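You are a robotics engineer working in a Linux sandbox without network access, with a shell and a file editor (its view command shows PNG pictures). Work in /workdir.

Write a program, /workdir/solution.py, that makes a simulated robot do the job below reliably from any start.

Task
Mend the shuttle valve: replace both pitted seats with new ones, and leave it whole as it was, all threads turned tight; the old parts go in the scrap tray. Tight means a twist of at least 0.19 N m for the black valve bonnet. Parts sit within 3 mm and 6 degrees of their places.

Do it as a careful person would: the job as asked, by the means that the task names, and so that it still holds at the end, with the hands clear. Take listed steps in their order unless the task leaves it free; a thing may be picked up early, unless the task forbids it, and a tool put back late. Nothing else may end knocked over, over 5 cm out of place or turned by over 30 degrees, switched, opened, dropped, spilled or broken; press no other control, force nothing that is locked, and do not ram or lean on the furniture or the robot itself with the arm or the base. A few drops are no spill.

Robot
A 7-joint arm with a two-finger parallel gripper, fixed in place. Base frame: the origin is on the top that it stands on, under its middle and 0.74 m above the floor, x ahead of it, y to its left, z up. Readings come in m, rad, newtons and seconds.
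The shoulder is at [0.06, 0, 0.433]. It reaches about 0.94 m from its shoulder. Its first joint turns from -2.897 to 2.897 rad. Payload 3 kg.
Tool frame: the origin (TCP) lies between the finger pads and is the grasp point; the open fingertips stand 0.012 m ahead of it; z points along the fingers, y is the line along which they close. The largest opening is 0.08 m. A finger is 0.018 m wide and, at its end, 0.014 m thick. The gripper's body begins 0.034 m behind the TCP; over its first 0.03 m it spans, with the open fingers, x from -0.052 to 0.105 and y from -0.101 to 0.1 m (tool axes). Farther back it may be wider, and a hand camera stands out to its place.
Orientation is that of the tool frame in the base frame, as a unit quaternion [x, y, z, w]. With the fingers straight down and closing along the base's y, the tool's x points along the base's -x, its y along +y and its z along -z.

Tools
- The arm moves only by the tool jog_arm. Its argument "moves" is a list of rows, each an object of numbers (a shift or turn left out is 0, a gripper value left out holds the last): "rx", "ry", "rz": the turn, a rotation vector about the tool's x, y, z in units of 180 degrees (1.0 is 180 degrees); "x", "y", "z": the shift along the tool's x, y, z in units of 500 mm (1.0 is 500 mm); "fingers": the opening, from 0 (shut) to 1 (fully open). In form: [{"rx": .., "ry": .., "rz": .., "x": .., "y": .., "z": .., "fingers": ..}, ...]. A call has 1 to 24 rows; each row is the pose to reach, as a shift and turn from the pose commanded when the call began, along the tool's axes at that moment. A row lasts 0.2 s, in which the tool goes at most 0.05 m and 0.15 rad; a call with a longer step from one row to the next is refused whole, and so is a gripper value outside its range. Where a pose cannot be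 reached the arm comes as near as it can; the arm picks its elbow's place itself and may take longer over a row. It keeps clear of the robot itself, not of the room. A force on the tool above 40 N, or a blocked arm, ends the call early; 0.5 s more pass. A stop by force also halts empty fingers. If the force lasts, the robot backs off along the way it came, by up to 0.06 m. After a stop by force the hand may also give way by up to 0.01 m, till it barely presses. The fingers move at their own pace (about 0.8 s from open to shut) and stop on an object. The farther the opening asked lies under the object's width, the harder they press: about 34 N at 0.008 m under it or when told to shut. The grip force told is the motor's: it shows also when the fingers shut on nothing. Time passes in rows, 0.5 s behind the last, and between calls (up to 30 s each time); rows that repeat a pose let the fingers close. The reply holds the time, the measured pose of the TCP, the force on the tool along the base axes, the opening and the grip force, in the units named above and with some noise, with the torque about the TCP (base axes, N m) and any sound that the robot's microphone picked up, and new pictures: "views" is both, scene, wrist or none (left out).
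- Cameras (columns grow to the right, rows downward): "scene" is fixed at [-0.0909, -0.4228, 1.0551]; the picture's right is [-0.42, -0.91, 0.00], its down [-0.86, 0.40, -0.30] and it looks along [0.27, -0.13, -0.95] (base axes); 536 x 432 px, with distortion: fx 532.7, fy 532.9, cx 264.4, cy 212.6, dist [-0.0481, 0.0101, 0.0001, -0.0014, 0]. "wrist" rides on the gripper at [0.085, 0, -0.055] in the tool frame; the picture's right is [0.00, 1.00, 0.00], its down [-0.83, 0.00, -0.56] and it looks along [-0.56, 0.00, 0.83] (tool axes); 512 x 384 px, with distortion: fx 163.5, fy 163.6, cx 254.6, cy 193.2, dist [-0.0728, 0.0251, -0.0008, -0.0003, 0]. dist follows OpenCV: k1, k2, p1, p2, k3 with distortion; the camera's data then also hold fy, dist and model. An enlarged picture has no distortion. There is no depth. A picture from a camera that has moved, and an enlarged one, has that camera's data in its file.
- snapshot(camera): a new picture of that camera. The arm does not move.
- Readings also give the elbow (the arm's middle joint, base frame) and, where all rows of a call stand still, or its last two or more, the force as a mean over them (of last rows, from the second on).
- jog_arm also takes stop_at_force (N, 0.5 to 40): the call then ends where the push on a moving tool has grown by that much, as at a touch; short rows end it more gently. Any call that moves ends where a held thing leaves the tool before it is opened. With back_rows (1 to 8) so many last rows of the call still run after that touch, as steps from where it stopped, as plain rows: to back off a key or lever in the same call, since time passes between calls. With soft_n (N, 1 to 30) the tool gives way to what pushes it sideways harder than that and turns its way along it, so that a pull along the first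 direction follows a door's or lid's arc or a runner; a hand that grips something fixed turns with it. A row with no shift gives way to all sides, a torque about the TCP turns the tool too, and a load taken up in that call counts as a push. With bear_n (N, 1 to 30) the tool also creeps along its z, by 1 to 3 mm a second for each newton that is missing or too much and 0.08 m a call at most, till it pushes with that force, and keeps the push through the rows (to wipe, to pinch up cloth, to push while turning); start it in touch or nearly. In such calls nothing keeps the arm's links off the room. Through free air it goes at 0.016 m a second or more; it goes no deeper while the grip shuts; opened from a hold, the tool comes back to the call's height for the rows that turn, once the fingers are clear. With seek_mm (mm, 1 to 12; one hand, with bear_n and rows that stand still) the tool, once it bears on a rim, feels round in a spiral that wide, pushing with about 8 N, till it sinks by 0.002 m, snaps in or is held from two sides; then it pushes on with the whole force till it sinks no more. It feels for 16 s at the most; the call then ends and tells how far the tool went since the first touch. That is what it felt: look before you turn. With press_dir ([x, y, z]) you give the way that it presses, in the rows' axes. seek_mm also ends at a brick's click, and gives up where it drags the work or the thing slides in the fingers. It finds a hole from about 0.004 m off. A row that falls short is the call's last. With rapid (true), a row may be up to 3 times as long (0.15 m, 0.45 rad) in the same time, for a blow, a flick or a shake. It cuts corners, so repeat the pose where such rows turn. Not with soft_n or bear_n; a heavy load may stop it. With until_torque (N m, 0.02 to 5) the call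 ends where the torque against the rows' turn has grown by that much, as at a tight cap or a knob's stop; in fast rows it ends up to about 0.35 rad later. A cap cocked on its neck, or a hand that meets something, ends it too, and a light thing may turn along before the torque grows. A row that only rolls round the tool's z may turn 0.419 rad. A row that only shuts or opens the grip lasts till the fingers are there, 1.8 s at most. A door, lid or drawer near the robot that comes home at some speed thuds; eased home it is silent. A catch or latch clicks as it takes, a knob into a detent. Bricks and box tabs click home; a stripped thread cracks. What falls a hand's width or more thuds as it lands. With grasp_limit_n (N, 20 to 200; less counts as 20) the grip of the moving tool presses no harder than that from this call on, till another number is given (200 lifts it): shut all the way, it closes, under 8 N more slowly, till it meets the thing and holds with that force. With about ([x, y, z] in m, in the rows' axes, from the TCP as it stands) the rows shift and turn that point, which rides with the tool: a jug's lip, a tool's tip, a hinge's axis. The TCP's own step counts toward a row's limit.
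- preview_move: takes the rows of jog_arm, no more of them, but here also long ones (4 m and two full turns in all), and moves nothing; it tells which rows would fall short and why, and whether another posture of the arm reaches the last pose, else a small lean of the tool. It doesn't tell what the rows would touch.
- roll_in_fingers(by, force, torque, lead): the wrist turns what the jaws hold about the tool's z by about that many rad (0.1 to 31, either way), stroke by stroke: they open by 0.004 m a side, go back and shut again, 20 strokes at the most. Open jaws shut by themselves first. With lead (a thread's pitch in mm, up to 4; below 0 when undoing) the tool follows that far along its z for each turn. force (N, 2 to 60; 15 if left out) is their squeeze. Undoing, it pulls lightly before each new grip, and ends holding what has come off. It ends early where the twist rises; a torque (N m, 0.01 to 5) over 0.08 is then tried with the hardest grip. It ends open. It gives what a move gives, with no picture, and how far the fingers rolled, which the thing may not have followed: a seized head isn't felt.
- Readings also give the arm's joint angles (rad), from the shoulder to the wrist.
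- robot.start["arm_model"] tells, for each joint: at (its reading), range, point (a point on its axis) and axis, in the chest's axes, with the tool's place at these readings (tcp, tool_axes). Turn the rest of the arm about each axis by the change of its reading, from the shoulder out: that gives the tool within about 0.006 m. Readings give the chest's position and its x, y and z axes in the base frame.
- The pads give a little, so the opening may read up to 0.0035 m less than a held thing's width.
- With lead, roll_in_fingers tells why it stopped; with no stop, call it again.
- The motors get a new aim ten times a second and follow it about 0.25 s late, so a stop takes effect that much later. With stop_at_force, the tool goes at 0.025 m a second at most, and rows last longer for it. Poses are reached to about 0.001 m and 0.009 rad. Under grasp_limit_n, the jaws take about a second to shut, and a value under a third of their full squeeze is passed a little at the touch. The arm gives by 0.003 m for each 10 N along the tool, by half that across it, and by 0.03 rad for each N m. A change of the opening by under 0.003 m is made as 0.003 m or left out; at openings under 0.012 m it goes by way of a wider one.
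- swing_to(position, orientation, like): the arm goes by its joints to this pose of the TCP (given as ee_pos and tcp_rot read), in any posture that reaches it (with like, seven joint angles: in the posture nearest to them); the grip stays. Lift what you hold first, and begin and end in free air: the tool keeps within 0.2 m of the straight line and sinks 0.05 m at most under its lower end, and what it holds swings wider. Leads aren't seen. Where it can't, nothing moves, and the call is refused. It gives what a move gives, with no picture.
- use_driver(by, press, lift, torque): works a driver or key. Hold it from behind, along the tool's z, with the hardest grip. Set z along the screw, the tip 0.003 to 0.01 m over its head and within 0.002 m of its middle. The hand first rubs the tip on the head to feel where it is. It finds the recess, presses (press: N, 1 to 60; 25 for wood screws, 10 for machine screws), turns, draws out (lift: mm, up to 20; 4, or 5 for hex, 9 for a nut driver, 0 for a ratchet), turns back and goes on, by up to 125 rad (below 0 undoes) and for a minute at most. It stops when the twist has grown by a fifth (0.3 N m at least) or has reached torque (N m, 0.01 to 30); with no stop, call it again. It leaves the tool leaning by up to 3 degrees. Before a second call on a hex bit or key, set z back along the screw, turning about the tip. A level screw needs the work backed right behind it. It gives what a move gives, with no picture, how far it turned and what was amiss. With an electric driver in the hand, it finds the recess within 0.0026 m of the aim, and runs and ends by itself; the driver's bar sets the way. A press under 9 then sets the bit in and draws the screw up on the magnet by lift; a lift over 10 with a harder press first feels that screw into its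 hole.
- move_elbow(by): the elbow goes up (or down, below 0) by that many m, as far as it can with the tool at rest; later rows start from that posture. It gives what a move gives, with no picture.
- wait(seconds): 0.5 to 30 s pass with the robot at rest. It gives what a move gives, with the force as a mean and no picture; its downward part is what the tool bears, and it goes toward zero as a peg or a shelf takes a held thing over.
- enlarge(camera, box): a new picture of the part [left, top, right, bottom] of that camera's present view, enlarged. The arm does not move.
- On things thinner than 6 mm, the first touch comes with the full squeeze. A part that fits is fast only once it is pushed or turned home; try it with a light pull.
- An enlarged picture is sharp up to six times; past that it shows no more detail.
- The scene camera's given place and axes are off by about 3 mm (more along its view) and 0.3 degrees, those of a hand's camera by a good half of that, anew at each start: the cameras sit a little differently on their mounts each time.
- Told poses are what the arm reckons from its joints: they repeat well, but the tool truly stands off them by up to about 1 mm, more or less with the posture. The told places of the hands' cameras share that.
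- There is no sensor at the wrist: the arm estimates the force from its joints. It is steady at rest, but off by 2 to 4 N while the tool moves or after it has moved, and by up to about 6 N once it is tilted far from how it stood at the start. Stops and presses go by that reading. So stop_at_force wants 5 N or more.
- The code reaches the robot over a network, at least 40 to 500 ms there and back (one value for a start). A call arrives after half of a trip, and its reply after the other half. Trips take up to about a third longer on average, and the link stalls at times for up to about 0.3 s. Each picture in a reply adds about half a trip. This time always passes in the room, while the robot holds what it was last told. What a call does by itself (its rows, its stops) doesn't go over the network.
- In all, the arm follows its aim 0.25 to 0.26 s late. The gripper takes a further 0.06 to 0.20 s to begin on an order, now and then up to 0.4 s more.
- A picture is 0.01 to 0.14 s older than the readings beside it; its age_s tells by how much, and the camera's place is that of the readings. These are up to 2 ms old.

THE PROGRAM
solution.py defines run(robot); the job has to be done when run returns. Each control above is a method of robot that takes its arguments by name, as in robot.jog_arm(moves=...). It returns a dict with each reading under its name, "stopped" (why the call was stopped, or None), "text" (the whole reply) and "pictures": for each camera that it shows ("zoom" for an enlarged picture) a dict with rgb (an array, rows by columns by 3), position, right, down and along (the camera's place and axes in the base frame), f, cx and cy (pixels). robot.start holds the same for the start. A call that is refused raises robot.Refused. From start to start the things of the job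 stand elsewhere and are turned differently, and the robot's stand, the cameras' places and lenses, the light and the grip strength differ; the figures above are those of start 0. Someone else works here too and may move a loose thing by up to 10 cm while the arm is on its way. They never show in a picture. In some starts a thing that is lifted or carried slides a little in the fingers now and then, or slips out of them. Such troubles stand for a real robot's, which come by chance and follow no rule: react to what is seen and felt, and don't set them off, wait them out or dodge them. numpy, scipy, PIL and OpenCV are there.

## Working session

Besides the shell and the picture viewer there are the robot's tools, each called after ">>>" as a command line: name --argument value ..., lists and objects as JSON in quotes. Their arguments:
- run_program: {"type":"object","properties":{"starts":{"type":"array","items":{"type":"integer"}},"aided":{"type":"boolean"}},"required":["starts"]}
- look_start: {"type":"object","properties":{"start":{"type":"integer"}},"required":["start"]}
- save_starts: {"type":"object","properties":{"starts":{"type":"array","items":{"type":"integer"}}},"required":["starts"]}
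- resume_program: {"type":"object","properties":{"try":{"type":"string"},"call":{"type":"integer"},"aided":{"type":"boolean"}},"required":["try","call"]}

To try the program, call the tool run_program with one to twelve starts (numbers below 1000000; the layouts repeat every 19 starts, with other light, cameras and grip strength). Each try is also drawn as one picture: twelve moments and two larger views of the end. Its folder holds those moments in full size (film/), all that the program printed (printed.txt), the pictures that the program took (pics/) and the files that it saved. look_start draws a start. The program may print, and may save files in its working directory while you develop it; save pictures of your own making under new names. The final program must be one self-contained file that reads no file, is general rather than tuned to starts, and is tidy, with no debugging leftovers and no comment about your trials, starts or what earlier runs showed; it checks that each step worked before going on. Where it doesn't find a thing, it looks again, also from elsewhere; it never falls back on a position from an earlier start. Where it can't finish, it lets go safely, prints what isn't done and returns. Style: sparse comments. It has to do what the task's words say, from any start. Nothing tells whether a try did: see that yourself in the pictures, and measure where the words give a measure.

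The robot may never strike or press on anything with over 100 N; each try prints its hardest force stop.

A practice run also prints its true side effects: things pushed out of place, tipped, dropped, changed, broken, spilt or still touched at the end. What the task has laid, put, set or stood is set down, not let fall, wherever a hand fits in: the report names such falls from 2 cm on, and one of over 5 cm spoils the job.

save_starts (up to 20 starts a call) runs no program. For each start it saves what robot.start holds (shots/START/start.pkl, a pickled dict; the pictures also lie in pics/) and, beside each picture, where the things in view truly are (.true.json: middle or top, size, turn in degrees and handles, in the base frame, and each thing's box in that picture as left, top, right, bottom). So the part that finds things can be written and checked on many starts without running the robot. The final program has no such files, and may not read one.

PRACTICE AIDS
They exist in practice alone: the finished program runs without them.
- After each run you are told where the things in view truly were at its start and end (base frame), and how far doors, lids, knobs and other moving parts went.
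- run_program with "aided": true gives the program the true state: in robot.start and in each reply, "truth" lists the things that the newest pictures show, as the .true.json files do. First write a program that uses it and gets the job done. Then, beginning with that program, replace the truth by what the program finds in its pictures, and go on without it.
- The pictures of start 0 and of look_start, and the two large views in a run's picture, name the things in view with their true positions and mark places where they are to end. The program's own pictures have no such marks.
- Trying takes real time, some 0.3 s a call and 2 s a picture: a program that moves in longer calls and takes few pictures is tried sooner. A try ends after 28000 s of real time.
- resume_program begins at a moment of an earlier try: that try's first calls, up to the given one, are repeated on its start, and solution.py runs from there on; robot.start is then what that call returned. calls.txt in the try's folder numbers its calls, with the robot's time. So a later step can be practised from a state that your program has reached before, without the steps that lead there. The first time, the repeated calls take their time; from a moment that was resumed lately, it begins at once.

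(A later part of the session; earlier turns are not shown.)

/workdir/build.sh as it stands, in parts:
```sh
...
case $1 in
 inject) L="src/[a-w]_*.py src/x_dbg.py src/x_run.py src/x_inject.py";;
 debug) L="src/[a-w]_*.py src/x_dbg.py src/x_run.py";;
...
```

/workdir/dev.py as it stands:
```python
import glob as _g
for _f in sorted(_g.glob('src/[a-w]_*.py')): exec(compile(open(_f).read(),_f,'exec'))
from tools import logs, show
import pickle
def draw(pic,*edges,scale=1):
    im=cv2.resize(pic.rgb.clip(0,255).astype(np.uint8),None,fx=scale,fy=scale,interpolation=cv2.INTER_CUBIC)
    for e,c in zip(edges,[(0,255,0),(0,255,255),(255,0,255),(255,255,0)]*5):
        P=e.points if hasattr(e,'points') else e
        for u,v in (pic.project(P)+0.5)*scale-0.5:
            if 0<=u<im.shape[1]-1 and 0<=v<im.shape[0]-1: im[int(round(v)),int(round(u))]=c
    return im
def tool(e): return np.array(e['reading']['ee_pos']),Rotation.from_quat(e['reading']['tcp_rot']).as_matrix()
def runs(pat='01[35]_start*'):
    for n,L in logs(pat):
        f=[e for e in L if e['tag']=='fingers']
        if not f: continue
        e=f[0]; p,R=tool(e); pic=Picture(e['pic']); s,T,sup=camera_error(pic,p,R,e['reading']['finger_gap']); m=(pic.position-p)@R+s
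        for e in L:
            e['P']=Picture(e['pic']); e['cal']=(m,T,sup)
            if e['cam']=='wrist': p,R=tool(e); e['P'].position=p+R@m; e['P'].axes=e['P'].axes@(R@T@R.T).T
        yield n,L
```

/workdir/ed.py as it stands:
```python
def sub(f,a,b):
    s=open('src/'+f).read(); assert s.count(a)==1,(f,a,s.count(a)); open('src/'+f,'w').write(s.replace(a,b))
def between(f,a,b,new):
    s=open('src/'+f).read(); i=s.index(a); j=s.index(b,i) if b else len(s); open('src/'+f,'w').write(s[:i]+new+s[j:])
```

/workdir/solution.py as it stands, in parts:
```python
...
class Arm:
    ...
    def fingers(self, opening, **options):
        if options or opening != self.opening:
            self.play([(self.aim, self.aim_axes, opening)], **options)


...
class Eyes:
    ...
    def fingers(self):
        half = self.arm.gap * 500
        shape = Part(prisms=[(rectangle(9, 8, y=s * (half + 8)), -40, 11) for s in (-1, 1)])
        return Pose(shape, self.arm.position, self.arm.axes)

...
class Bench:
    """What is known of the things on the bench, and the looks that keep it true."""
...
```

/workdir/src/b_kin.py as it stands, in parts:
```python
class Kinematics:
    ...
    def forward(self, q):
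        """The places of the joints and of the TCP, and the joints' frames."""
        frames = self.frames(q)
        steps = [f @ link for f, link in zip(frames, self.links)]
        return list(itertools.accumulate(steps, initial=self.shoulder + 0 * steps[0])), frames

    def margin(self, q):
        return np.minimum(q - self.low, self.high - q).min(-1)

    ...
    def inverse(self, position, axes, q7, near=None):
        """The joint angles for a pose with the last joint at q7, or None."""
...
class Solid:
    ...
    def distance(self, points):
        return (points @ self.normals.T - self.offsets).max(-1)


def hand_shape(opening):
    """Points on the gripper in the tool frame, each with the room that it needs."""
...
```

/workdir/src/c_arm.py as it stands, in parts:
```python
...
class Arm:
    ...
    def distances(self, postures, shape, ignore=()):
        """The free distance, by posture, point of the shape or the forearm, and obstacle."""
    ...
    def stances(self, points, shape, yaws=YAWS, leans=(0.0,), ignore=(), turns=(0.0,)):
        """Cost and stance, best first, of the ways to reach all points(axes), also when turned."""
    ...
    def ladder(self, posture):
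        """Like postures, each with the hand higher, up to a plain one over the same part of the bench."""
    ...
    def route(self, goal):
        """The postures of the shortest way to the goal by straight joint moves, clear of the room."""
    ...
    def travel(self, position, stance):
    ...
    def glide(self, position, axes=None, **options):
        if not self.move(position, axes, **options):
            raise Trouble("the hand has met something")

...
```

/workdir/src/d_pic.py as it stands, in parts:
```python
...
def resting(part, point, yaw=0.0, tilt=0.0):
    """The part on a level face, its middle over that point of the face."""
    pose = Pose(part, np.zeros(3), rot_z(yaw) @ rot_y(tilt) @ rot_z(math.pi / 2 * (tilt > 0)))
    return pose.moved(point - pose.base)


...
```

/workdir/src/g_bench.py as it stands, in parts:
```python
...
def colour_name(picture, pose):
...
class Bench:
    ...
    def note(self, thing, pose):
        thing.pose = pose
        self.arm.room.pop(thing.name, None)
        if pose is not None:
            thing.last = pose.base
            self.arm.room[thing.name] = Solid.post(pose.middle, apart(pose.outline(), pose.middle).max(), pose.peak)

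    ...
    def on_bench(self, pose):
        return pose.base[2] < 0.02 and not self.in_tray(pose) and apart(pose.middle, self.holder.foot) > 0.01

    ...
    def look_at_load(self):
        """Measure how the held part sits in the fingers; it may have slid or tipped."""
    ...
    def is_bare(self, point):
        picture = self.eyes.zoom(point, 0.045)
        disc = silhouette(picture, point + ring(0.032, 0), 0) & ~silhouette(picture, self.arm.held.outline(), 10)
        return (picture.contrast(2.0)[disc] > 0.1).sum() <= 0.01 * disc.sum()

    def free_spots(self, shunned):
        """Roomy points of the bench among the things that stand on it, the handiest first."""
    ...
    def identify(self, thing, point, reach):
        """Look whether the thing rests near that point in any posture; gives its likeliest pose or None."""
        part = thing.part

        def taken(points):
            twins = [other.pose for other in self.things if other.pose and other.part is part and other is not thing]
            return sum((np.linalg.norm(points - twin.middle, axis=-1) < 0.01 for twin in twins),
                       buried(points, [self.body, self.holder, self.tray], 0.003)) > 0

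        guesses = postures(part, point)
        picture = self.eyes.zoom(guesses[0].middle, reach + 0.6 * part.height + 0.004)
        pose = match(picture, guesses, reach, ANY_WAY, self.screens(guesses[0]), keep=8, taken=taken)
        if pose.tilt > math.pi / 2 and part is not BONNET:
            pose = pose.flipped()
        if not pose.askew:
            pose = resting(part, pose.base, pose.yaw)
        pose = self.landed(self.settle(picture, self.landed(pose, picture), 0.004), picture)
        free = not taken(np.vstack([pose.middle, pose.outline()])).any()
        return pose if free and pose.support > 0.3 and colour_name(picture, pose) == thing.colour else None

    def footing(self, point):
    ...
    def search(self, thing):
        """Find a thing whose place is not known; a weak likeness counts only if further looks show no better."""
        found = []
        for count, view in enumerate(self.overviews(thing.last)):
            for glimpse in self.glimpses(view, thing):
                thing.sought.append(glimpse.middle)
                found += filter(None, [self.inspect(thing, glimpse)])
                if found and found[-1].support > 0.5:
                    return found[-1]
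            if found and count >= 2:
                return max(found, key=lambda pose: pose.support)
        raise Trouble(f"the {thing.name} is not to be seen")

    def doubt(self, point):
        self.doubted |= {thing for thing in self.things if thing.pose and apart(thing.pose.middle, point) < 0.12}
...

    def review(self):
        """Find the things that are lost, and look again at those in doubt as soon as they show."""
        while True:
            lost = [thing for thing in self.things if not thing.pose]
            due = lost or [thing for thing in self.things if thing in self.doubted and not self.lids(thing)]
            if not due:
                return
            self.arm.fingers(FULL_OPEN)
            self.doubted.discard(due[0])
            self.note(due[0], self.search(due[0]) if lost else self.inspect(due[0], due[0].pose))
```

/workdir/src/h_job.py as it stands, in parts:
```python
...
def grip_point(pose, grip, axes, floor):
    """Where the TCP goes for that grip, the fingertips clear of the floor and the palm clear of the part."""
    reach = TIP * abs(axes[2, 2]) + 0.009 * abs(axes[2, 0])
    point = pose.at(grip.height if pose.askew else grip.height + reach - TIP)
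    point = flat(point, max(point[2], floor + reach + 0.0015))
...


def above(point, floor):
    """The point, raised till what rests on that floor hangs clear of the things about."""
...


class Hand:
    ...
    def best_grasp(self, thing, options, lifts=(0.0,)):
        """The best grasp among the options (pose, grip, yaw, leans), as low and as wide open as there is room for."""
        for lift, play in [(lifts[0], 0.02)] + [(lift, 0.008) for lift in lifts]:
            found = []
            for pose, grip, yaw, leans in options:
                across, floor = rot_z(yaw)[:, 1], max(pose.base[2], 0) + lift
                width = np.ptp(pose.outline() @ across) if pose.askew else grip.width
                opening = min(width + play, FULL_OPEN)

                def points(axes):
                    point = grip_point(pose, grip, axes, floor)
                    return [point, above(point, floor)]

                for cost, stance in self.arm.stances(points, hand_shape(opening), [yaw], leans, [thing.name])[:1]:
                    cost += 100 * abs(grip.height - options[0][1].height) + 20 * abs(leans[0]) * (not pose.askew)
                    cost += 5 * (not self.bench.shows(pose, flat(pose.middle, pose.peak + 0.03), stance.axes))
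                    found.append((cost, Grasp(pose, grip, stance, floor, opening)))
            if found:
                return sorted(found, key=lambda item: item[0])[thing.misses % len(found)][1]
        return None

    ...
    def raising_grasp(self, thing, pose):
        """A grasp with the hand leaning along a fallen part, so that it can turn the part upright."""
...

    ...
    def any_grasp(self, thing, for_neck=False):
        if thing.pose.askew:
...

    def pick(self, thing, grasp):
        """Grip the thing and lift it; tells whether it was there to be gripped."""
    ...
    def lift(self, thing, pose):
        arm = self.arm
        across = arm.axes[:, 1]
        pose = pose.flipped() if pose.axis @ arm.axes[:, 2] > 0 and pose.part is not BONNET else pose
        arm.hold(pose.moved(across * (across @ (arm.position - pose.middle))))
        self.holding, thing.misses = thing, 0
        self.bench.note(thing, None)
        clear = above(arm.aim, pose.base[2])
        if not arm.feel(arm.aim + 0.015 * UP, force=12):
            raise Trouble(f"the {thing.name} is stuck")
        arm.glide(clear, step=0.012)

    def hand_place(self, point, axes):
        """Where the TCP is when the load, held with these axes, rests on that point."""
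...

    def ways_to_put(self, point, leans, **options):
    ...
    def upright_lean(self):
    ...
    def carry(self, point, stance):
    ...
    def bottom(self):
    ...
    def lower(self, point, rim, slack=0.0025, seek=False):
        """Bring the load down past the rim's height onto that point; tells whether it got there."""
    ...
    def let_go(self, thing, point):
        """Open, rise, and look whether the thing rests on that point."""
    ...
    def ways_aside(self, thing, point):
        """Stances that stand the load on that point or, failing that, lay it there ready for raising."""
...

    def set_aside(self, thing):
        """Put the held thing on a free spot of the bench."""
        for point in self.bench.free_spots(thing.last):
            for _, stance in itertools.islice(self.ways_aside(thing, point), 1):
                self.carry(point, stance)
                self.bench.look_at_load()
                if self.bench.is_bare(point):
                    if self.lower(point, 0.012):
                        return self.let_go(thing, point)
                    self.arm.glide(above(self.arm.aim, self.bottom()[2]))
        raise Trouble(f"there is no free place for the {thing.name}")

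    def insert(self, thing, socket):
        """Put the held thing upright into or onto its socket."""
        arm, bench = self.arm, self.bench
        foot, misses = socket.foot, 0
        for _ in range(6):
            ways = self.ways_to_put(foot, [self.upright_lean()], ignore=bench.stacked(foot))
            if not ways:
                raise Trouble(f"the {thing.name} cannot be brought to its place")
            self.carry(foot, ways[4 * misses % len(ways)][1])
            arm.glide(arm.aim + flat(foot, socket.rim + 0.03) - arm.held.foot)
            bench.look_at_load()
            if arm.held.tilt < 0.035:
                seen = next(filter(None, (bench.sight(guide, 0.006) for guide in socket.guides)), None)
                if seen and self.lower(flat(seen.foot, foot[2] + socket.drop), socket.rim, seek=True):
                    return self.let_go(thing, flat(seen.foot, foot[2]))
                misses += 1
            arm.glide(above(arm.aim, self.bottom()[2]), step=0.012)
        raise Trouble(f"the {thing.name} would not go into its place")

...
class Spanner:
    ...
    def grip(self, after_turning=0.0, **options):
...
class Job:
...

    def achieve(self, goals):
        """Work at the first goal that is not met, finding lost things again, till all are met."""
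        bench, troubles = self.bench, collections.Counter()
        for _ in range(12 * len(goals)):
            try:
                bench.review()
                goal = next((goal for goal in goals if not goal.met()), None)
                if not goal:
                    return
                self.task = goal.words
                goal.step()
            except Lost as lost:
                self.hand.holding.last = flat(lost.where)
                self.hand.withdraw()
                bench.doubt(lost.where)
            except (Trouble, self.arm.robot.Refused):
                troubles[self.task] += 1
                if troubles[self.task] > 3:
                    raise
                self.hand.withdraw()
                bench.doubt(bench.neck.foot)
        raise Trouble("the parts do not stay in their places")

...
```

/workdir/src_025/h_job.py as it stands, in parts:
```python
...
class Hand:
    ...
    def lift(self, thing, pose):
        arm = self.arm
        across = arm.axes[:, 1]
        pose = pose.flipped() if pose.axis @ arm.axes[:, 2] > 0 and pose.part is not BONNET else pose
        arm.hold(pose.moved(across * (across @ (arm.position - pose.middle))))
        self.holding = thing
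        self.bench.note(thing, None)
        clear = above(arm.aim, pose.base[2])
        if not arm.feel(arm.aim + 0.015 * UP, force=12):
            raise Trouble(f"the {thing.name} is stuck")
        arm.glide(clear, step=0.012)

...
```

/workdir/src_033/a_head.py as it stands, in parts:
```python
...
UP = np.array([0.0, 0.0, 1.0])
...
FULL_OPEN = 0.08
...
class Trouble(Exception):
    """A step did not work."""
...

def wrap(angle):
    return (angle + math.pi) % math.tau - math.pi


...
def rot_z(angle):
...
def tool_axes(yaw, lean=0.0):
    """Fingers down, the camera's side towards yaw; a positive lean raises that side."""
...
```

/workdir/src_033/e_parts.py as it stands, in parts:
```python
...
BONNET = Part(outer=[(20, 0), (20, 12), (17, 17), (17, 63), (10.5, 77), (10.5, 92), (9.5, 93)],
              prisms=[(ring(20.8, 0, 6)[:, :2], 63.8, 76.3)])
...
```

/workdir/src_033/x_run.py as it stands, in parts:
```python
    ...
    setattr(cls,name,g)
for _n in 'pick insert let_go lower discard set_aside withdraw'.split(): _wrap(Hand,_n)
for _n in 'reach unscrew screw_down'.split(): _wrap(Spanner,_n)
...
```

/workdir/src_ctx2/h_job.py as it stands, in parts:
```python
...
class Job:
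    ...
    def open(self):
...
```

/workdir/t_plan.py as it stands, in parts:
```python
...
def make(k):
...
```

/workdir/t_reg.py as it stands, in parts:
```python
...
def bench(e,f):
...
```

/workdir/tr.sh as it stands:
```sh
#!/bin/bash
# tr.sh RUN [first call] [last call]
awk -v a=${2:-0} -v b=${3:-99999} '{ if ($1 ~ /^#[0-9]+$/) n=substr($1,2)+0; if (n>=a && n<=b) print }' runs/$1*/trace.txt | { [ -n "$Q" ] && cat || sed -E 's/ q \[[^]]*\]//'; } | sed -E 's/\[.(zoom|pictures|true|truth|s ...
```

View /workdir/v/a.png

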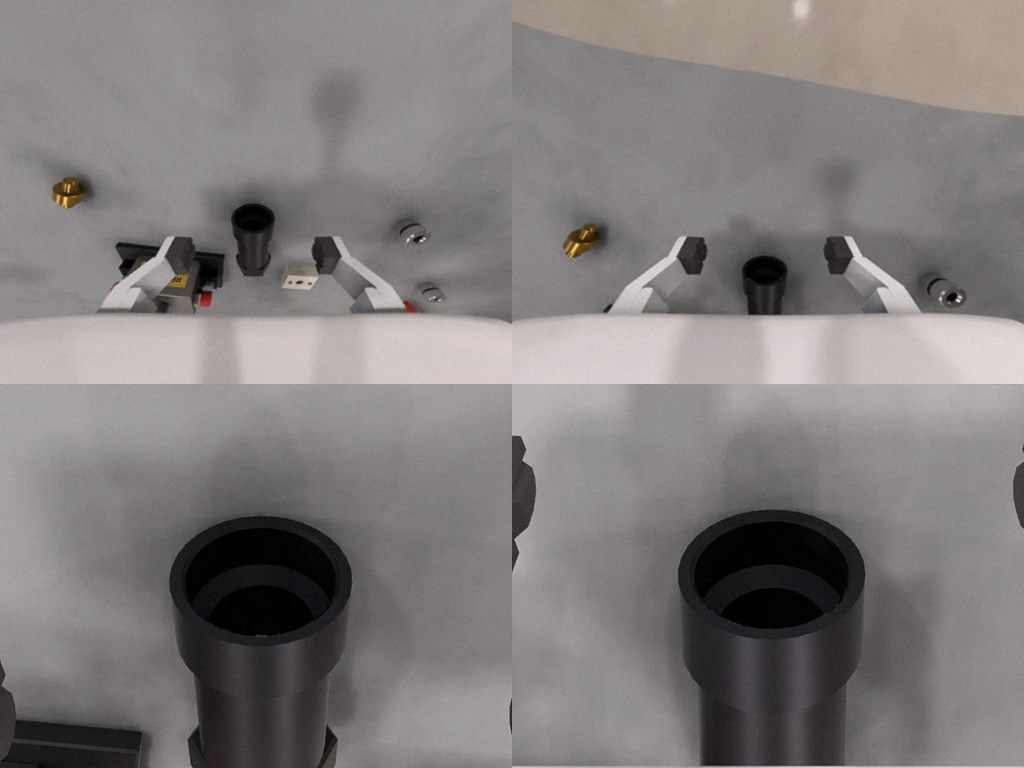

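```bash
cd /workdir && rm src/x_peek.py && cat ed.py && python - <<'P'
from ed import *
sub('a_head.py','''def wrap(angle):''','''class Unseen(Trouble):
    """A thing was sought all over the bench in vain."""

    def __init__(self, thing):
        super().__init__(f"the {thing.name} is not to be seen")
        self.thing = thing


def wrap(angle):''')
sub('g_bench.py','''        raise Trouble(f"the {thing.name} is not to be seen")

    def doubt''','''        raise Unseen(thing)

    def doubt''')
sub('g_bench.py','''        return pose if free and pose.support > 0.3 and colour_name(picture, pose) == thing.colour else None
''','''        borne = any(solid.distance(pose.base) < 0.007 for name, solid in self.arm.room.items() if name != thing.name)
        return pose if free and borne and pose.support > 0.3 and colour_name(picture, pose) == thing.colour else None
''')
sub('h_job.py','''                opening = min(width + play, FULL_OPEN)

''','''                opening = min(width + play, FULL_OPEN)
                shape = np.vstack([hand_shape(opening), hand_shape(grip.width if pose.askew else opening)])

''')
sub('h_job.py','''self.arm.stances(points, hand_shape(opening), [yaw], leans, [thing.name])[:1]:''','''self.arm.stances(points, shape, [yaw], leans, [thing.name])[:1]:''')
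sub('h_job.py','''        self.holding, thing.misses = thing, 0
        self.bench.note(thing, None)
''','''        self.holding = thing
        self.bench.note(thing, None)
''')
sub('h_job.py','''            raise Trouble(f"the {thing.name} is stuck")
''','''            raise Trouble(f"the {thing.name} is stuck")
        thing.misses = 0
''')
between('h_job.py','    def set_aside(self, thing):','    def insert(self','''    def bare_spots(self, thing):
        """Carry the load over one bare spot of the bench after another."""
        for point in self.bench.free_spots(thing.last):
            for _, stance in itertools.islice(self.ways_aside(thing, point), 1):
                self.carry(point, stance)
                self.bench.look_at_load()
                if self.bench.is_bare(point):
                    yield point, stance
        raise Trouble(f"there is no free place for the {thing.name}")

    def set_aside(self, thing):
        for point, _ in self.bare_spots(thing):
            if self.lower(point, 0.012):
                return self.let_go(thing, point)
            self.arm.glide(above(self.arm.aim, self.bottom()[2]))

    def tip_out(self, thing):
        """Turn the load mouth down just over the bench, so that what is in it slides out; gives the spot."""
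        arm, leans = self.arm, np.clip(self.upright_lean(), -0.36, 0.7) * np.array([1, 0.5, 0])
        for point, stance in self.bare_spots(thing):
            for _, steep in self.ways_to_put(point, leans, yaws=[stance.yaw]):
                for lean in np.linspace(stance.lean, steep.lean, 6):
                    axes = tool_axes(stance.yaw, lean)
                    arm.glide(self.hand_place(point + 0.005 * UP, axes), axes, step=0.012)
                arm.glide(above(arm.aim, 0.0), step=0.012)
                return point

''')
sub('h_job.py','''    def achieve(self, goals):''','''    def review(self):
        """Bring the places up to date; a part that is not to be seen may be in or under the bonnet."""
        hand, bonnet = self.hand, self.bench.bonnet
        try:
            self.bench.review()
        except Unseen as unseen:
            if bonnet.pose and self.bench.on_bench(bonnet.pose):
                raising = bonnet.pose.askew and hand.raising_grasp(bonnet, bonnet.pose)
                if hand.pick(bonnet, raising or hand.any_grasp(bonnet)):
                    unseen.thing.last = bonnet.last = hand.tip_out(bonnet)
            raise

    def achieve(self, goals):''')
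sub('h_job.py','''                bench.review()
                goal''','''                self.review()
                goal''')
sub('x_run.py',"'pick insert let_go lower discard set_aside withdraw'","'pick insert let_go lower discard set_aside withdraw tip_out'")
P
grep -n "def tip_out" -A14 src/h_job.py | tail -5; grep -n "class Solid" -A32 src/b_kin.py; ./build.sh debug
```

```text
def sub(f,a,b):
    s=open('src/'+f).read(); assert s.count(a)==1,(f,a,s.count(a)); open('src/'+f,'w').write(s.replace(a,b))
def between(f,a,b,new):
    s=open('src/'+f).read(); i=s.index(a); j=s.index(b,i) if b else len(s); open('src/'+f,'w').write(s[:i]+new+s[j:])
217-
218-    def insert(self, thing, socket):
219-        """Put the held thing upright into or onto its socket."""
220-        arm, bench = self.arm, self.bench
221-        foot, misses = socket.foot, 0
69:class Solid:
70-    """A convex obstacle, given by its bounding planes in a frame that stands on the bench."""
71-
72-    def __init__(self, origin, yaw, planes):
73-        planes = np.array(planes, float)
74-        self.normals = planes[:, :3] @ rot_z(yaw).T
75-        self.offsets = planes[:, 3] + self.normals @ flat(origin)
76-
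77-    @classmethod
78-    def box(cls, origin, yaw, xs, ys, top, extra=()):
79-        sides = [(-1, 0, 0, -xs[0]), (1, 0, 0, xs[1]), (0, -1, 0, -ys[0]), (0, 1, 0, ys[1])]
80-        return cls(origin, yaw, [*sides, (0, 0, 1, top), *extra])
81-
82-    @classmethod
83-    def post(cls, origin, radius, top):
84-        return cls(origin, 0.0, [(*n, radius) for n in ring(1, 0, 8)] + [(0, 0, 1, top)])
85-
86-    @classmethod
87-    def level(cls, top):
88-        return cls((0, 0), 0.0, [(0, 0, 1, top)])
89-
90-    def distance(self, points):
91-        return (points @ self.normals.T - self.offsets).max(-1)
92-
93-
94-def hand_shape(opening):
95-    """Points on the gripper in the tool frame, each with the room that it needs."""
96-    side = opening / 2
97-    fingers = [(x, s * (side + y), z, 0.001) for x in (-0.009, 0.009) for s in (-1, 1)
98-               for y, z in ((0, TIP), (0.014, TIP), (0.018, -0.01), (0.03, -0.032))]
99-    body = grid((-0.052, -0.024, 0.004, 0.034), np.linspace(-0.101, 0.101, 11), (-0.034, -0.11), (0.003,))
100-    camera = grid((0.058, 0.082, 0.105), (-0.028, 0, 0.028), (-0.034, -0.085), (0.005,))
101-    wrist = [(0, 0, z, 0.065) for z in (-0.13, -0.19, -0.25)]
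```

>>> run_program --starts '[208,209]' --aided true

```text
start 208: the program ran to its end; ended at 593 s after 327 calls; force stops 0; side effects: none; picture: runs/036_start208/film.png
truly, at the start (base frame, m): new seat middle [0.4, 0.52, 0.011], turned 31.0 degrees; new seat middle [0.197, 0.761, 0.011], turned 106.0 degrees; black valve bonnet middle [0.195, 0.36, 0.099], turned -90.0 degrees; red bonnet cap middle [0.195, 0.36, 0.139], turned -90.0 degrees; scrap tray top [0.058, 0.604, 0.004], turned 139.0 degrees; scrap tray middle [0.058, 0.604, 0.014], turned 139.0 degrees
truly, at the end (base frame, m): black valve bonnet middle [0.195, 0.36, 0.099], turned 60.0 degrees; red bonnet cap middle [0.195, 0.36, 0.139], turned 60.0 degrees; pitted seat middle [0.041, 0.62, 0.015], turned -71.0 degrees; pitted seat middle [0.077, 0.588, 0.015], turned -71.0 degrees; scrap tray top [0.058, 0.604, 0.004], turned 139.0 degrees; scrap tray middle [0.058, 0.604, 0.014], turned 139.0 degrees
The valve is mended.

start 209: the program ran to its end; ended at 640 s after 328 calls; force stops 0; side effects: none; picture: runs/036_start209/film.png
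truly, at the start (base frame, m): new seat middle [0.02, -0.413, 0.011], turned -48.0 degrees; new seat middle [0.147, -0.275, 0.011], turned 82.0 degrees; black valve bonnet middle [0.145, -0.69, 0.099], turned -90.0 degrees; red bonnet cap middle [0.145, -0.69, 0.139], turned -90.0 degrees; scrap tray top [0.287, -0.236, 0.004], turned -125.0 degrees; shuttle valve leaflet middle [0.489, -0.419, 0.133], turned -90.0 degrees; scrap tray middle [0.287, -0.236, 0.014], turned -125.0 degrees
truly, at the end (base frame, m): black valve bonnet middle [0.145, -0.69, 0.099], turned -100.0 degrees; red bonnet cap middle [0.145, -0.69, 0.139], turned -100.0 degrees; pitted seat middle [0.3, -0.216, 0.015], turned -84.0 degrees; pitted seat middle [0.285, -0.263, 0.015], turned -114.0 degrees; scrap tray top [0.287, -0.236, 0.004], turned -125.0 degrees; scrap tray middle [0.287, -0.236, 0.014], turned -125.0 degrees; shuttle valve leaflet middle [0.489, -0.419, 0.133], turned -90.0 degrees
The valve is mended.
```

```bash
cd /workdir && cat > src/x_after.py <<'P'
_survey=Bench.survey
def survey(self):
    self.arm.fingers(FULL_OPEN)
    _survey(self)
    self.note(self.bonnet,None); self.doubt(self.neck.foot)
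Bench.survey=survey
P
cat > after.sh <<'P'
python - $1 <<'Q'
import glob,sys
L=sorted(glob.glob('src/[a-w]_*.py'))+['src/x_dbg.py','src/x_run.py','src/'+sys.argv[1]]
open('solution.py','w').write('\n\n\n'.join(open(f).read().strip('\n') for f in L)+'\n')
Q
P
chmod +x after.sh; ./after.sh x_after.py
```

```text
(no output)
```

>>> resume_program --try "033_start209" --call 73 --aided true

```text
start 209: the program crashed; ended at 179 s after 0 calls; force stops 0; side effects: none; picture: runs/037_start209/film.png
truly, at the start (base frame, m): new seat middle [0.02, -0.413, 0.011], turned -48.0 degrees; new seat middle [0.147, -0.275, 0.011], turned 82.0 degrees; black valve bonnet middle [0.145, -0.69, 0.099], turned -90.0 degrees; red bonnet cap middle [0.145, -0.69, 0.139], turned -90.0 degrees; scrap tray top [0.287, -0.236, 0.004], turned -125.0 degrees; shuttle valve leaflet middle [0.489, -0.419, 0.133], turned -90.0 degrees; scrap tray middle [0.287, -0.236, 0.014], turned -125.0 degrees
truly, at the end (base frame, m): new seat middle [0.02, -0.413, 0.011], turned -48.0 degrees; brass shuttle middle [0.023, -0.773, 0.01], turned 60.0 degrees; new seat middle [0.147, -0.275, 0.011], turned 82.0 degrees; black valve bonnet middle [0.059, -0.588, 0.019], turned 102.0 degrees; red bonnet cap middle [0.099, -0.582, 0.018], turned 102.0 degrees; pitted seat middle [0.145, -0.69, 0.069], turned -62.0 degrees; scrap tray top [0.287, -0.236, 0.004], turned -125.0 degrees
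Traceback (most recent call last):
  File "solution.py", line 1852, in run
    try: _run(robot)
         ~~~~^^^^^^^
  File "solution.py", line 1785, in run
    job = Job(robot)
  File "solution.py", line 1642, in __init__
    self.bench = Bench(self.arm, Eyes(robot, self.arm))
                                 ~~~~^^^^^^^^^^^^^^^^^
  File "solution.py", line 889, in __init__
    self.scene, self.wrist = (Picture(robot.start["pictures"][name]) for name in ("scene", "wrist"))
    ^^^^^^^^^^^^^^^^^^^^^^
  File "solution.py", line 889, in <genexpr>
    self.scene, self.wrist = (Picture(robot.start["pictures"][name]) for name in ("scene", "wrist"))
                                      ~~~~~~~~~~~~~~~~~~~~~~~^^^^^^
KeyError: 'scene'
```

```bash
cd /workdir && cat >> src/x_after.py <<'P'
_run2=run
def run(robot):
    robot.start['pictures']={n:robot.snapshot(camera=n)['pictures'][n] for n in ('scene','wrist')}
    _run2(robot)
P
./after.sh x_after.py
```

```text
(no output)
```

>>> resume_program --try "033_start209" --call 73 --aided true

```text
start 209: the program ran to its end; ended at 1189 s after 565 calls; force stops 0; side effects: none; picture: runs/038_start209/film.png
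truly, at the start (base frame, m): new seat middle [0.02, -0.413, 0.011], turned -48.0 degrees; new seat middle [0.147, -0.275, 0.011], turned 82.0 degrees; black valve bonnet middle [0.145, -0.69, 0.099], turned -90.0 degrees; red bonnet cap middle [0.145, -0.69, 0.139], turned -90.0 degrees; scrap tray top [0.287, -0.236, 0.004], turned -125.0 degrees; shuttle valve leaflet middle [0.489, -0.419, 0.133], turned -90.0 degrees; scrap tray middle [0.287, -0.236, 0.014], turned -125.0 degrees
truly, at the end (base frame, m): black valve bonnet middle [0.145, -0.69, 0.099], turned 50.0 degrees; red bonnet cap middle [0.145, -0.69, 0.139], turned 50.0 degrees; pitted seat middle [0.299, -0.216, 0.015], turned -55.0 degrees; pitted seat middle [0.284, -0.264, 0.015], turned -34.0 degrees; scrap tray top [0.287, -0.236, 0.004], turned -125.0 degrees; scrap tray middle [0.287, -0.236, 0.014], turned -125.0 degrees; shuttle valve leaflet middle [0.489, -0.419, 0.133], turned -90.0 degrees
found new lower seat [21.0, -413.0, 11.0] tilt 0 # 32
found new upper seat [148.0, -275.0, 11.0] tilt 0 # 43
found bonnet [62.0, -588.0, 20.0] tilt 90 # 52
!! search old upper seat the old upper seat is not to be seen # 237
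found old upper seat [164.0, -452.0, 11.0] tilt 0 # 281
found shuttle [23.0, -773.0, 10.0] tilt 90 # 291
!! pick bonnet there is no clear way for the arm # 418
!! pick bonnet there is no clear way for the arm # 423
The valve is mended.
```

```bash
cd /workdir && Q=1 W=170 ./tr.sh 038_start209 236 275 | grep -v "wait\|ANY" | cut -c1-150; echo ....; Q=1 W=170 ./tr.sh 038_start209 410 445 | grep -v "wait\|ANY" | cut -c1-150
```

```text
 #238 jog_a [0.2447,-0.4636,0.4001] F [1.0,-2.4,-0.2] g 0.062 q [0.15,0.26,-1.55,2.1,0.64,1.37,0.71]  
 #239 swing [0.1366,-0.5604,0.2808] F [-0.9,0.1,-1.0] g 0.062 q [-0.57,0.47,-0.92,2.06,0.5,0.95,0.92]  
 #240 swing [0.0438,-0.5915,0.1294] F [-0.5,-0.4,-0.8] g 0.062 q [-1.3,0.66,-0.28,2.02,0.35,0.51,1.14]  
 match BONNET sup 0.48 foot [15.2,-595.5,19.9] d [-0.6,0.1,-1.4] tilt 91.8 yaw 9.2 g/b 0.96 
 #243 jog_a [0.0433,-0.5914,0.0702] F [0.5,-0.2,-2.1] g 0.062 q [-1.34,0.8,-0.23,1.96,0.4,0.43,1.1]  
 match BONNET sup 0.56 foot [15.3,-595.9,20.2] d [-0.1,-0.4,0.1] tilt 91.5 yaw 9.2 g/b 0.97 
 #245 jog_a [0.0433,-0.5913,0.0604] F [-0.7,-0.4,-0.7] g 0.062 q [-1.34,0.83,-0.23,1.94,0.41,0.42,1.1]  
 #246 jog_a [0.0434,-0.592,0.0195] F [1.0,0.6,1.4] g 0.062 q [-1.36,0.93,-0.2,1.88,0.44,0.37,1.09]  
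 #247 jog_a [0.0433,-0.592,0.0197] F [0.9,0.9,0.6] g 0.0335 q [-1.36,0.93,-0.2,1.88,0.44,0.37,1.08]  
 #248 jog_a [0.0431,-0.5915,0.0348] F [0.0,0.4,-7.7] g 0.0335 q [-1.35,0.89,-0.21,1.91,0.43,0.39,1.09]  
 #249 jog_a [0.0427,-0.5914,0.129] F [-0.4,-0.7,-5.3] g 0.0335 q [-1.28,0.67,-0.3,2.01,0.38,0.52,1.12]  
== tip_out bonnet
 #250 swing [0.1913,-0.3956,0.1303] F [-0.6,0.3,-5.7] g 0.0335 q [-1.28,0.35,0.03,2.63,0.02,0.18,0.82]  
 match BONNET sup 0.68 foot [176.7,-419.9,130.0] d [-0.3,0.1,3.4] tilt 92.0 yaw 60.0 g/b 0.99 
 match BONNET sup 0.69 foot [176.7,-420.1,131.4] d [-0.0,-0.1,0.5] tilt 93.1 yaw 60.1 g/b 0.99 
== is_bare 
 -> True
 #254 jog_a [0.1914,-0.3959,0.0252] F [-0.2,0.2,-4.7] g 0.0335 q [-1.27,0.7,0.02,2.48,0.04,-0.04,0.8]  
 #255 jog_a [0.1914,-0.3958,0.0274] F [0.2,-1.8,-6.4] g 0.0335 q [-1.47,0.7,0.16,2.44,0.02,0.13,0.73]  
 #256 jog_a [0.1918,-0.3957,0.0312] F [1.0,-0.7,-7.2] g 0.0335 q [-1.63,0.71,0.27,2.39,0.05,0.3,0.64]  
 #257 jog_a [0.1924,-0.395,0.0335] F [0.9,-2.3,-7.1] g 0.0335 q [-1.73,0.74,0.34,2.32,0.06,0.46,0.6]  
 #258 jog_a [0.1921,-0.3943,0.0366] F [-0.1,-1.1,-6.2] g 0.0335 q [-1.8,0.78,0.38,2.25,0.1,0.63,0.54]  
 #259 jog_a [0.1937,-0.393,0.0388] F [0.9,-1.7,-6.2] g 0.0335 q [-1.84,0.82,0.4,2.16,0.13,0.8,0.5]  
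 #260 jog_a [0.1927,-0.3934,0.1482] F [1.1,-0.8,-6.2] g 0.0335 q [-1.92,0.52,0.49,2.28,0.22,0.97,0.51]  
== withdraw
 #261 jog_a [0.1932,-0.3929,0.238] F [0.5,-1.3,-6.5] g 0.0335 q [-1.97,0.29,0.56,2.3,0.3,1.17,0.5]  
== set_aside bonnet
 #262 swing [0.1665,-0.3988,0.1306] F [-1.0,-1.5,-5.8] g 0.0335 q [-1.13,0.34,-0.15,2.62,0.02,0.24,-0.77]  
 match BONNET sup 0.59 foot [190.5,-413.0,130.3] d [-0.3,0.3,3.8] tilt 91.6 yaw 150.0 g/b 0.99 
 match BONNET sup 0.68 foot [190.9,-413.2,132.3] d [0.5,-0.2,0.6] tilt 93.3 yaw 150.0 g/b 0.99 
== is_bare 
 -> True
== lower  
 #266 jog_a [0.1649,-0.399,0.0404] F [0.1,-2.0,-5.0] g 0.0335 q [-1.2,0.65,-0.08,2.5,0.06,0.05,-0.79]  
 #267 jog_a [0.1656,-0.3985,0.0231] F [-2.2,0.8,-4.6] g 0.0335 q [-1.2,0.7,-0.07,2.48,0.06,0.02,-0.79]  
 #268 jog_a [0.1657,-0.3984,0.0205] F [0.0,0.0,-4.9] g 0.0335 q [-1.2,0.71,-0.07,2.47,0.06,0.01,-0.78]  
== let_go bonnet 
 #269 jog_a [0.1659,-0.3987,0.0203] F [0.0,1.2,-2.6] g 0.0476 q [-1.2,0.71,-0.07,2.47,0.06,0.01,-0.78]  
 #270 jog_a [0.1662,-0.3984,0.075] F [-1.7,0.1,-4.1] g 0.0476 q [-1.18,0.53,-0.1,2.56,0.05,0.11,-0.78]  
 match BONNET sup 0.52 foot [190.7,-412.8,20.1] d [0.5,0.5,-1.1] tilt 91.4 yaw 149.9 g/b 0.97 
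 #272 jog_a [0.1654,-0.3984,0.1499] F [-1.2,0.8,-2.9] g 0.0476 q [-1.07,0.28,-0.21,2.63,0.04,0.29,-0.78]  
 #273 jog_a [0.1663,-0.3985,0.1999] F [0.5,-1.0,-3.0] g 0.0476 q [-1.03,0.12,-0.26,2.65,-0.04,0.43,-0.73]  
== doubt 
 #274 jog_a [0.1663,-0.3986,0.1997] F [0.6,-1.0,-2.9] g 0.0796 q [-1.03,0.12,-0.26,2.65,-0.04,0.43,-0.73]  
== search old upper seat
 #275 swing [0.2006,-0.3797,0.3396] F [-1.4,-1.6,-2.5] g 0.0796 q [-0.95,-0.04,-0.26,2.32,-0.01,1.31,0.01]  
....
 #411 jog_a [0.1456,-0.6915,0.13] F [1.1,-0.5,-2.0] g 0.0231 q [-1.43,0.87,-0.02,1.56,0.02,0.71,-0.23]  
 #412 jog_a [0.1452,-0.6909,0.1101] F [0.6,-0.3,-0.9] g 0.0231 q [-1.43,0.91,-0.02,1.54,0.02,0.68,-0.24]  
 #413 jog_a [0.1451,-0.6911,0.1079] F [0.4,0.1,0.8] g 0.0231 q [-1.43,0.92,-0.02,1.54,0.02,0.68,-0.24]  
== let_go new upper seat 
 #414 jog_a [0.1451,-0.6911,0.1079] F [0.6,-0.1,1.3] g 0.0381 q [-1.43,0.92,-0.02,1.54,0.02,0.68,-0.24]  
 #415 jog_a [0.1449,-0.6912,0.1499] F [1.6,0.7,-2.1] g 0.0381 q [-1.43,0.83,-0.02,1.58,0.03,0.74,-0.24]  
 match SEAT sup 0.79 foot [145.2,-690.2,93.1] d [0.3,0.6,0.1] tilt 0.0 yaw 19.8 g/b 1.00 
 #417 jog_a [0.1449,-0.6908,0.2044] F [-0.7,-0.6,-3.1] g 0.0381 q [-1.42,0.73,-0.03,1.6,0.03,0.81,-0.24]  
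== pick bonnet 
 #418 jog_a [0.1449,-0.6909,0.2043] F [-0.8,-0.8,-3.0] g 0.0611 q [-1.42,0.73,-0.03,1.6,0.03,0.81,-0.24]  
!! pick there is no clear way for the arm
== withdraw
== doubt 
 #419 jog_a [0.1449,-0.6909,0.2043] F [-0.8,-0.5,-3.0] g 0.08 q [-1.42,0.73,-0.03,1.6,0.03,0.81,-0.24]  
== inspect new upper seat 
 #420 swing [0.1459,-0.6901,0.1952] F [-1.1,0.0,0.0] g 0.08 q [-1.42,0.74,-0.03,1.6,0.03,0.8,-0.24]  
 match SEAT sup 0.84 foot [145.3,-690.4,92.7] d [-0.0,-0.0,0.0] tilt 0.0 yaw -0.1 g/b 1.00 
== pick bonnet 
 #423 jog_a [0.1458,-0.6901,0.1953] F [-1.2,0.1,-0.1] g 0.062 q [-1.42,0.74,-0.03,1.6,0.03,0.8,-0.24]  
!! pick there is no clear way for the arm
== withdraw
 #424 jog_a [0.1458,-0.6899,0.1998] F [0.2,0.7,-3.3] g 0.062 q [-1.42,0.73,-0.03,1.6,0.03,0.8,-0.24]  
== doubt 
 #425 jog_a [0.1458,-0.6899,0.1996] F [-0.1,0.6,-3.3] g 0.08 q [-1.42,0.73,-0.03,1.6,0.03,0.8,-0.24]  
== inspect new upper seat 
 #426 swing [0.1458,-0.6901,0.1952] F [0.5,0.2,-1.8] g 0.08 q [-1.42,0.74,-0.03,1.6,0.03,0.8,-0.24]  
 match SEAT sup 0.84 foot [145.3,-690.2,92.7] d [-0.0,-0.0,0.0] tilt 0.0 yaw -0.0 g/b 1.00 
== pick bonnet 
 #429 jog_a [0.1458,-0.69,0.1953] F [0.8,0.4,-1.7] g 0.062 q [-1.42,0.74,-0.03,1.6,0.03,0.8,-0.24]  
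 #430 swing [0.1665,-0.3988,0.1296] F [-1.0,-1.4,-2.7] g 0.062 q [-1.33,0.34,0.02,2.64,-0.01,0.16,-0.78]  
 match BONNET sup 0.50 foot [191.5,-413.1,20.4] d [0.9,-0.3,-1.1] tilt 92.9 yaw 150.0 g/b 0.97 
 #433 jog_a [0.1666,-0.3983,0.07] F [0.8,0.8,0.1] g 0.062 q [-1.32,0.55,0.0,2.58,-0.02,0.02,-0.77]  
 match BONNET sup 0.57 foot [190.8,-412.8,20.2] d [-0.1,0.0,-0.5] tilt 91.5 yaw 149.9 g/b 0.98 
 #435 jog_a [0.1668,-0.3985,0.0604] F [0.7,1.1,-3.0] g 0.062 q [-1.31,0.58,0.0,2.56,-0.02,-0.0,-0.77]  
 #436 jog_a [0.1669,-0.3988,0.0196] F [-0.5,0.2,-2.0] g 0.062 q [-1.31,0.72,0.0,2.49,-0.02,-0.08,-0.77]  
 #437 jog_a [0.1669,-0.3988,0.0196] F [-0.2,0.0,-2.3] g 0.0335 q [-1.31,0.72,0.0,2.49,-0.02,-0.08,-0.77]  
 #438 jog_a [0.167,-0.3989,0.0344] F [-0.4,-1.8,-6.8] g 0.0335 q [-1.32,0.67,0.0,2.52,-0.02,-0.05,-0.77]  
 #439 jog_a [0.1667,-0.3987,0.13] F [0.4,-0.4,-5.9] g 0.0335 q [-1.33,0.34,0.02,2.65,-0.02,0.15,-0.77]  
== set_aside bonnet
 #440 swing [0.1276,-0.3538,0.1297] F [2.3,-0.5,-4.8] g 0.0335 q [-1.26,0.28,-0.1,2.8,-0.01,0.06,-1.7]  
 match BONNET sup 0.68 foot [153.9,-344.4,128.3] d [0.4,-0.2,4.0] tilt 89.3 yaw -160.0 g/b 1.00 
 match BONNET sup 0.71 foot [154.0,-344.3,129.8] d [0.0,0.0,0.6] tilt 90.4 yaw -159.9 g/b 1.00 
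== is_bare 
 -> True
== lower  
 #444 jog_a [0.1273,-0.3536,0.0403] F [-0.3,0.3,-3.8] g 0.0335 q [-1.32,0.63,-0.05,2.68,-0.03,-0.17,-1.68]  
 #445 jog_a [0.1276,-0.3529,0.0228] F [-0.4,-0.1,-4.5] g 0.0335 q [-1.32,0.7,-0.05,2.64,-0.03,-0.2,-1.67]  
```

```bash
cd /workdir && cat t_plan.py | head -90; cat t_one.py | head -20
```

```text
from dev import *
import sys,time,multiprocessing as mp
A=pickle.load(open('layouts.pkl','rb'))
class Fake:
    class Refused(Exception): pass
    def __init__(s,k):
        s.start=pickle.load(open(f'shots/{k}/start.pkl','rb')); s.kin=Kinematics(s.start); s.r=dict(s.start,stopped=None,text=''); s.n=0; s.low=9; s.job=None; s.hits=[]
    def put(s,p,R,q): s.n+=1; s.r=dict(s.r,ee_pos=p,tcp_rot=Rotation.from_matrix(R).as_quat(),text='',**{'joint angles':q}); return s.r
    def wait(s,seconds): return s.r
    def swing_to(s,position,like,orientation): return s.put(np.array(position),Rotation.from_quat(orientation).as_matrix(),np.array(like))
    def jog_arm(s,moves,**k):
        p0=np.array(s.r['ee_pos']); R0=Rotation.from_quat(s.r['tcp_rot']).as_matrix(); q=np.array(s.r['joint angles']); q70=q[6]
        for m in moves[::3]+moves[-1:]:
            rv=np.array([m['rx'],m['ry'],m['rz']])*math.pi; p=p0+R0@np.array([m['x'],m['y'],m['z']])*.5; R=R0@Rotation.from_rotvec(rv).as_matrix()
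            c=[s.kin.inverse(p,R,q70+rv[2]+d,q) for d in(0,.15,-.15,.3,-.3)]; c=[x for x in c if x is not None]
            if not c: s.r=dict(s.r,text='out of reach'); return s.r
            q=c[0]
        s.r['finger_gap']=m['fingers']*.08 or s.width; return s.put(p,R,q)
def make(k):
    rb=Fake(k); job=Job(rb); b=job.bench; arm=job.arm
    T={t['name']:t for t in A[k]}; l=T['shuttle valve leaflet']; ly=math.radians(l['yaw']); t=T['scrap tray']; v=T['black valve bonnet']
    def grips(w): arm.width=rb.width=rb.r['finger_gap']=w; return True
    rb.width=.036; arm.grips=grips
    b.sight=lambda pose,reach=0:pose; b.look_at_load=lambda:None; b.is_bare=lambda p:True; b.identify=lambda th,p,r:Pose(th.part,th.pose.foot,th.pose.axes,.9)
    def survey():
        arm.room['leaflet']=Solid.level(.27); b.eyes.overview=lambda:None
        for _ in itertools.islice(b.overviews(None),2): pass
        face=(*unit(np.array([0,-LEAFLET_TOP[1],LEAFLET_TOP[0]])),0.005)
        arm.room['leaflet']=Solid.box(flat(l['centre'])-rot_z(ly)@[0,0.0965,0],ly,(-.215,.215),(-.005,.198),.265,[face])
        b.note_valve(Pose(BODY,flat(v['centre']),rot_z(math.radians(v['yaw'])))); b.note(b.bonnet,Pose(BONNET,b.neck.foot,b.body.axes))
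        for th,z in((b.old[0],.058),(b.shuttle,.067),(b.old[1],.093)): b.note(th,Pose(th.part,flat(b.neck.foot,z)))
        b.holder=b.note_fixture('holder',Pose(HOLDER,b.body.world(HOLDER_PLACE),b.body.axes))
        b.note_tray(Pose(TRAY,flat(t.get('centre',t.get('top'))),rot_z(math.radians(t['yaw']))))
        for th,s in zip(b.new,[s for s in A[k] if s['name']=='new seat']): b.note(th,Pose(SEAT,flat(s['centre'])))
        b.ground+=[b.body.foot,b.holder.foot,b.tray.foot,*(s.last for s in b.new)]
        for near in (b.body.foot,b.tray.foot,b.holder.foot): next(b.overviews(near))
    b.survey=survey
    def sd(): 
        sp=job.spanner; sp.grip(); sp.turn(-STROKE); sp.grip(STROKE); sp.turn(-STROKE)
    job.spanner.screw_down=sd
    job.log=[]; w=job.hand.withdraw
    def wd():
        e=sys.exc_info()[1]
        if not isinstance(e,Lost): job.log.append(f'{job.task}: {e}')
        w()
    job.hand.withdraw=wd
    return rb,job
def trial(a):
    k,seed=a; rb,job=make(k); b=job.bench; rng=np.random.default_rng(seed); t0=time.time(); what=''
    if seed:
        victim=[b.new[0],b.shuttle,b.bonnet,b.old[1],b.new[1],b.shuttle][seed%6]; cnt=[0]; nth=2 if victim in(b.shuttle,b.bonnet) and seed%12>=6 else 1
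        lift=job.hand.lift; drop={}
        def lf(thing,pose):
            lift(thing,pose)
            if thing is victim:
                cnt[0]+=1
                if cnt[0]==nth: job.arm.load=None; raise Lost(job.arm.position)
        job.hand.lift=lf
        def search(thing):
            nonlocal what
            while True:
                p=flat(thing.last)+flat(rng.normal(0,.06,2)); pose=resting(thing.part,p,rng.uniform(0,6.28),math.pi/2)
                if min(s.distance(pose.outline()).min() for n,s in job.arm.room.items() if n!='bench')>.002: break
            what=f'{thing.name} at {np.round(b.body.local(p)[:2],2)} r={apart(p,job.arm.kin.shoulder):.2f}'; return pose
        b.search=search
    try: job.mend(); res='ok'
    except Trouble as e: res=f'FAIL {job.task}: {e}'
    return k,seed,res,what,rb.n,round(time.time()-t0),job.log
if __name__=='__main__':
    jobs=[(k,s) for k in range(19) for s in ([0] if len(sys.argv)<2 else [100*k*12+i for i in range(int(sys.argv[1]),int(sys.argv[2]))])]
    with mp.Pool() as P: R=P.map(trial,jobs,1)
    for r in R:
        if r[2]!='ok' or r[-1]: print(*r[:-1],r[-1][:1] if r[2]=='ok' else '')
    print(sum(r[2]=='ok' for r in R),'of',len(R),'max time',max(r[5] for r in R))
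import sys,traceback; from t_plan import *
import t_plan
k,s=int(sys.argv[1]),int(sys.argv[2])
mk=t_plan.make
def make2(k):
    rb,job=mk(k); w=job.hand.withdraw
    def wd():
        e=sys.exc_info()[1]
        if not isinstance(e,Lost): print(e,[f.name for f in traceback.extract_tb(e.__traceback__)],np.round(job.arm.position,3),np.round(job.arm.joints,2))
        w()
    job.hand.withdraw=wd; return rb,job
t_plan.make=make2
print(trial((k,s))[:6])
```

```bash
cd /workdir && export OMP_NUM_THREADS=1 OPENBLAS_NUM_THREADS=1; cat dev.py | head; cat > t_way.py <<'P'
from t_plan import *
rb,job=make(209%19); b=job.bench; arm=job.arm; b.survey()
b.note(b.bonnet,None)
st=arm.stance(lambda a:[np.array([.1449,-.6909,.2043])],arm.shape()); arm.travel(np.array([.1449,-.6909,.2043]),st)
pose=resting(BONNET,np.array([.1907,-.4128,0])+.0465*rot_z(math.radians(149.9))[:,0],math.radians(149.9),math.radians(91.4))
b.note(b.bonnet,pose); arm.fingers(.062)
g=job.hand.raising_grasp(b.bonnet,pose); print(g.stance.__dict__)
hover=above(grip_point(g.pose,g.grip,g.stance.axes,g.floor),g.floor)
goal=arm.kin.inverse(hover,g.stance.axes,g.stance.q7); print(hover,goal.round(2))
names=list(arm.room)
for q in arm.ladder(goal):
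    d=arm.distances([q],arm.shape())[0]; i,j=np.unravel_index(d.argmin(),d.shape); print(q.round(2),arm.kin.forward(q)[0][7].round(3),names[j],i,len(d),d.min().round(3),arm.kin.margin(q).round(2))
try: print(arm.route(goal).round(2))
except Trouble as e: print(e)
P
python t_way.py
```

```text
import glob as _g
for _f in sorted(_g.glob('src/[a-w]_*.py')): exec(compile(open(_f).read(),_f,'exec'))
from tools import logs, show
import pickle
def draw(pic,*edges,scale=1):
    im=cv2.resize(pic.rgb.clip(0,255).astype(np.uint8),None,fx=scale,fy=scale,interpolation=cv2.INTER_CUBIC)
    for e,c in zip(edges,[(0,255,0),(0,255,255),(255,0,255),(255,255,0)]*5):
        P=e.points if hasattr(e,'points') else e
        for u,v in (pic.project(P)+0.5)*scale-0.5:
            if 0<=u<im.shape[1]-1 and 0<=v<im.shape[0]-1: im[int(round(v)),int(round(u))]=c
{'yaw': 5.757841202329294, 'lean': np.float64(0.62), 'q7': 2.029605888418449, 'axes': array([[ 0.7041281 , -0.50151074,  0.50268339],
       [-0.40816878, -0.86515142, -0.29139537],
       [ 0.58103516,  0.        , -0.81387846]])}
[ 0.13014547 -0.37769777  0.12857696] [-2.61  0.75  0.74  2.82 -0.42 -0.35  2.03]
[-2.61  0.75  0.74  2.82 -0.42 -0.35  2.03] [ 0.13  -0.378  0.128] bonnet 0 140 0.072 0.05
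[ 0.18 -0.66 -1.92  2.92  0.06 -0.2   1.73] [ 0.13  -0.377  0.188] stand 16 140 0.118 0.12
[-0.06 -0.56 -1.55  2.87  0.25  0.01  1.73] [ 0.135 -0.407  0.248] mast 125 140 0.126 0.17
[-0.31 -0.47 -1.21  2.78  0.4   0.22  1.73] [ 0.141 -0.436  0.308] mast 125 140 0.092 0.26
[-0.59 -0.38 -0.88  2.65  0.53  0.42  1.73] [ 0.146 -0.465  0.368] mast 125 140 0.082 0.35
[-1.39  0.05  0.    1.75  0.    1.34  1.73] [ 0.165 -0.57   0.531] mast 125 140 0.226 0.35
there is no clear way for the arm
```

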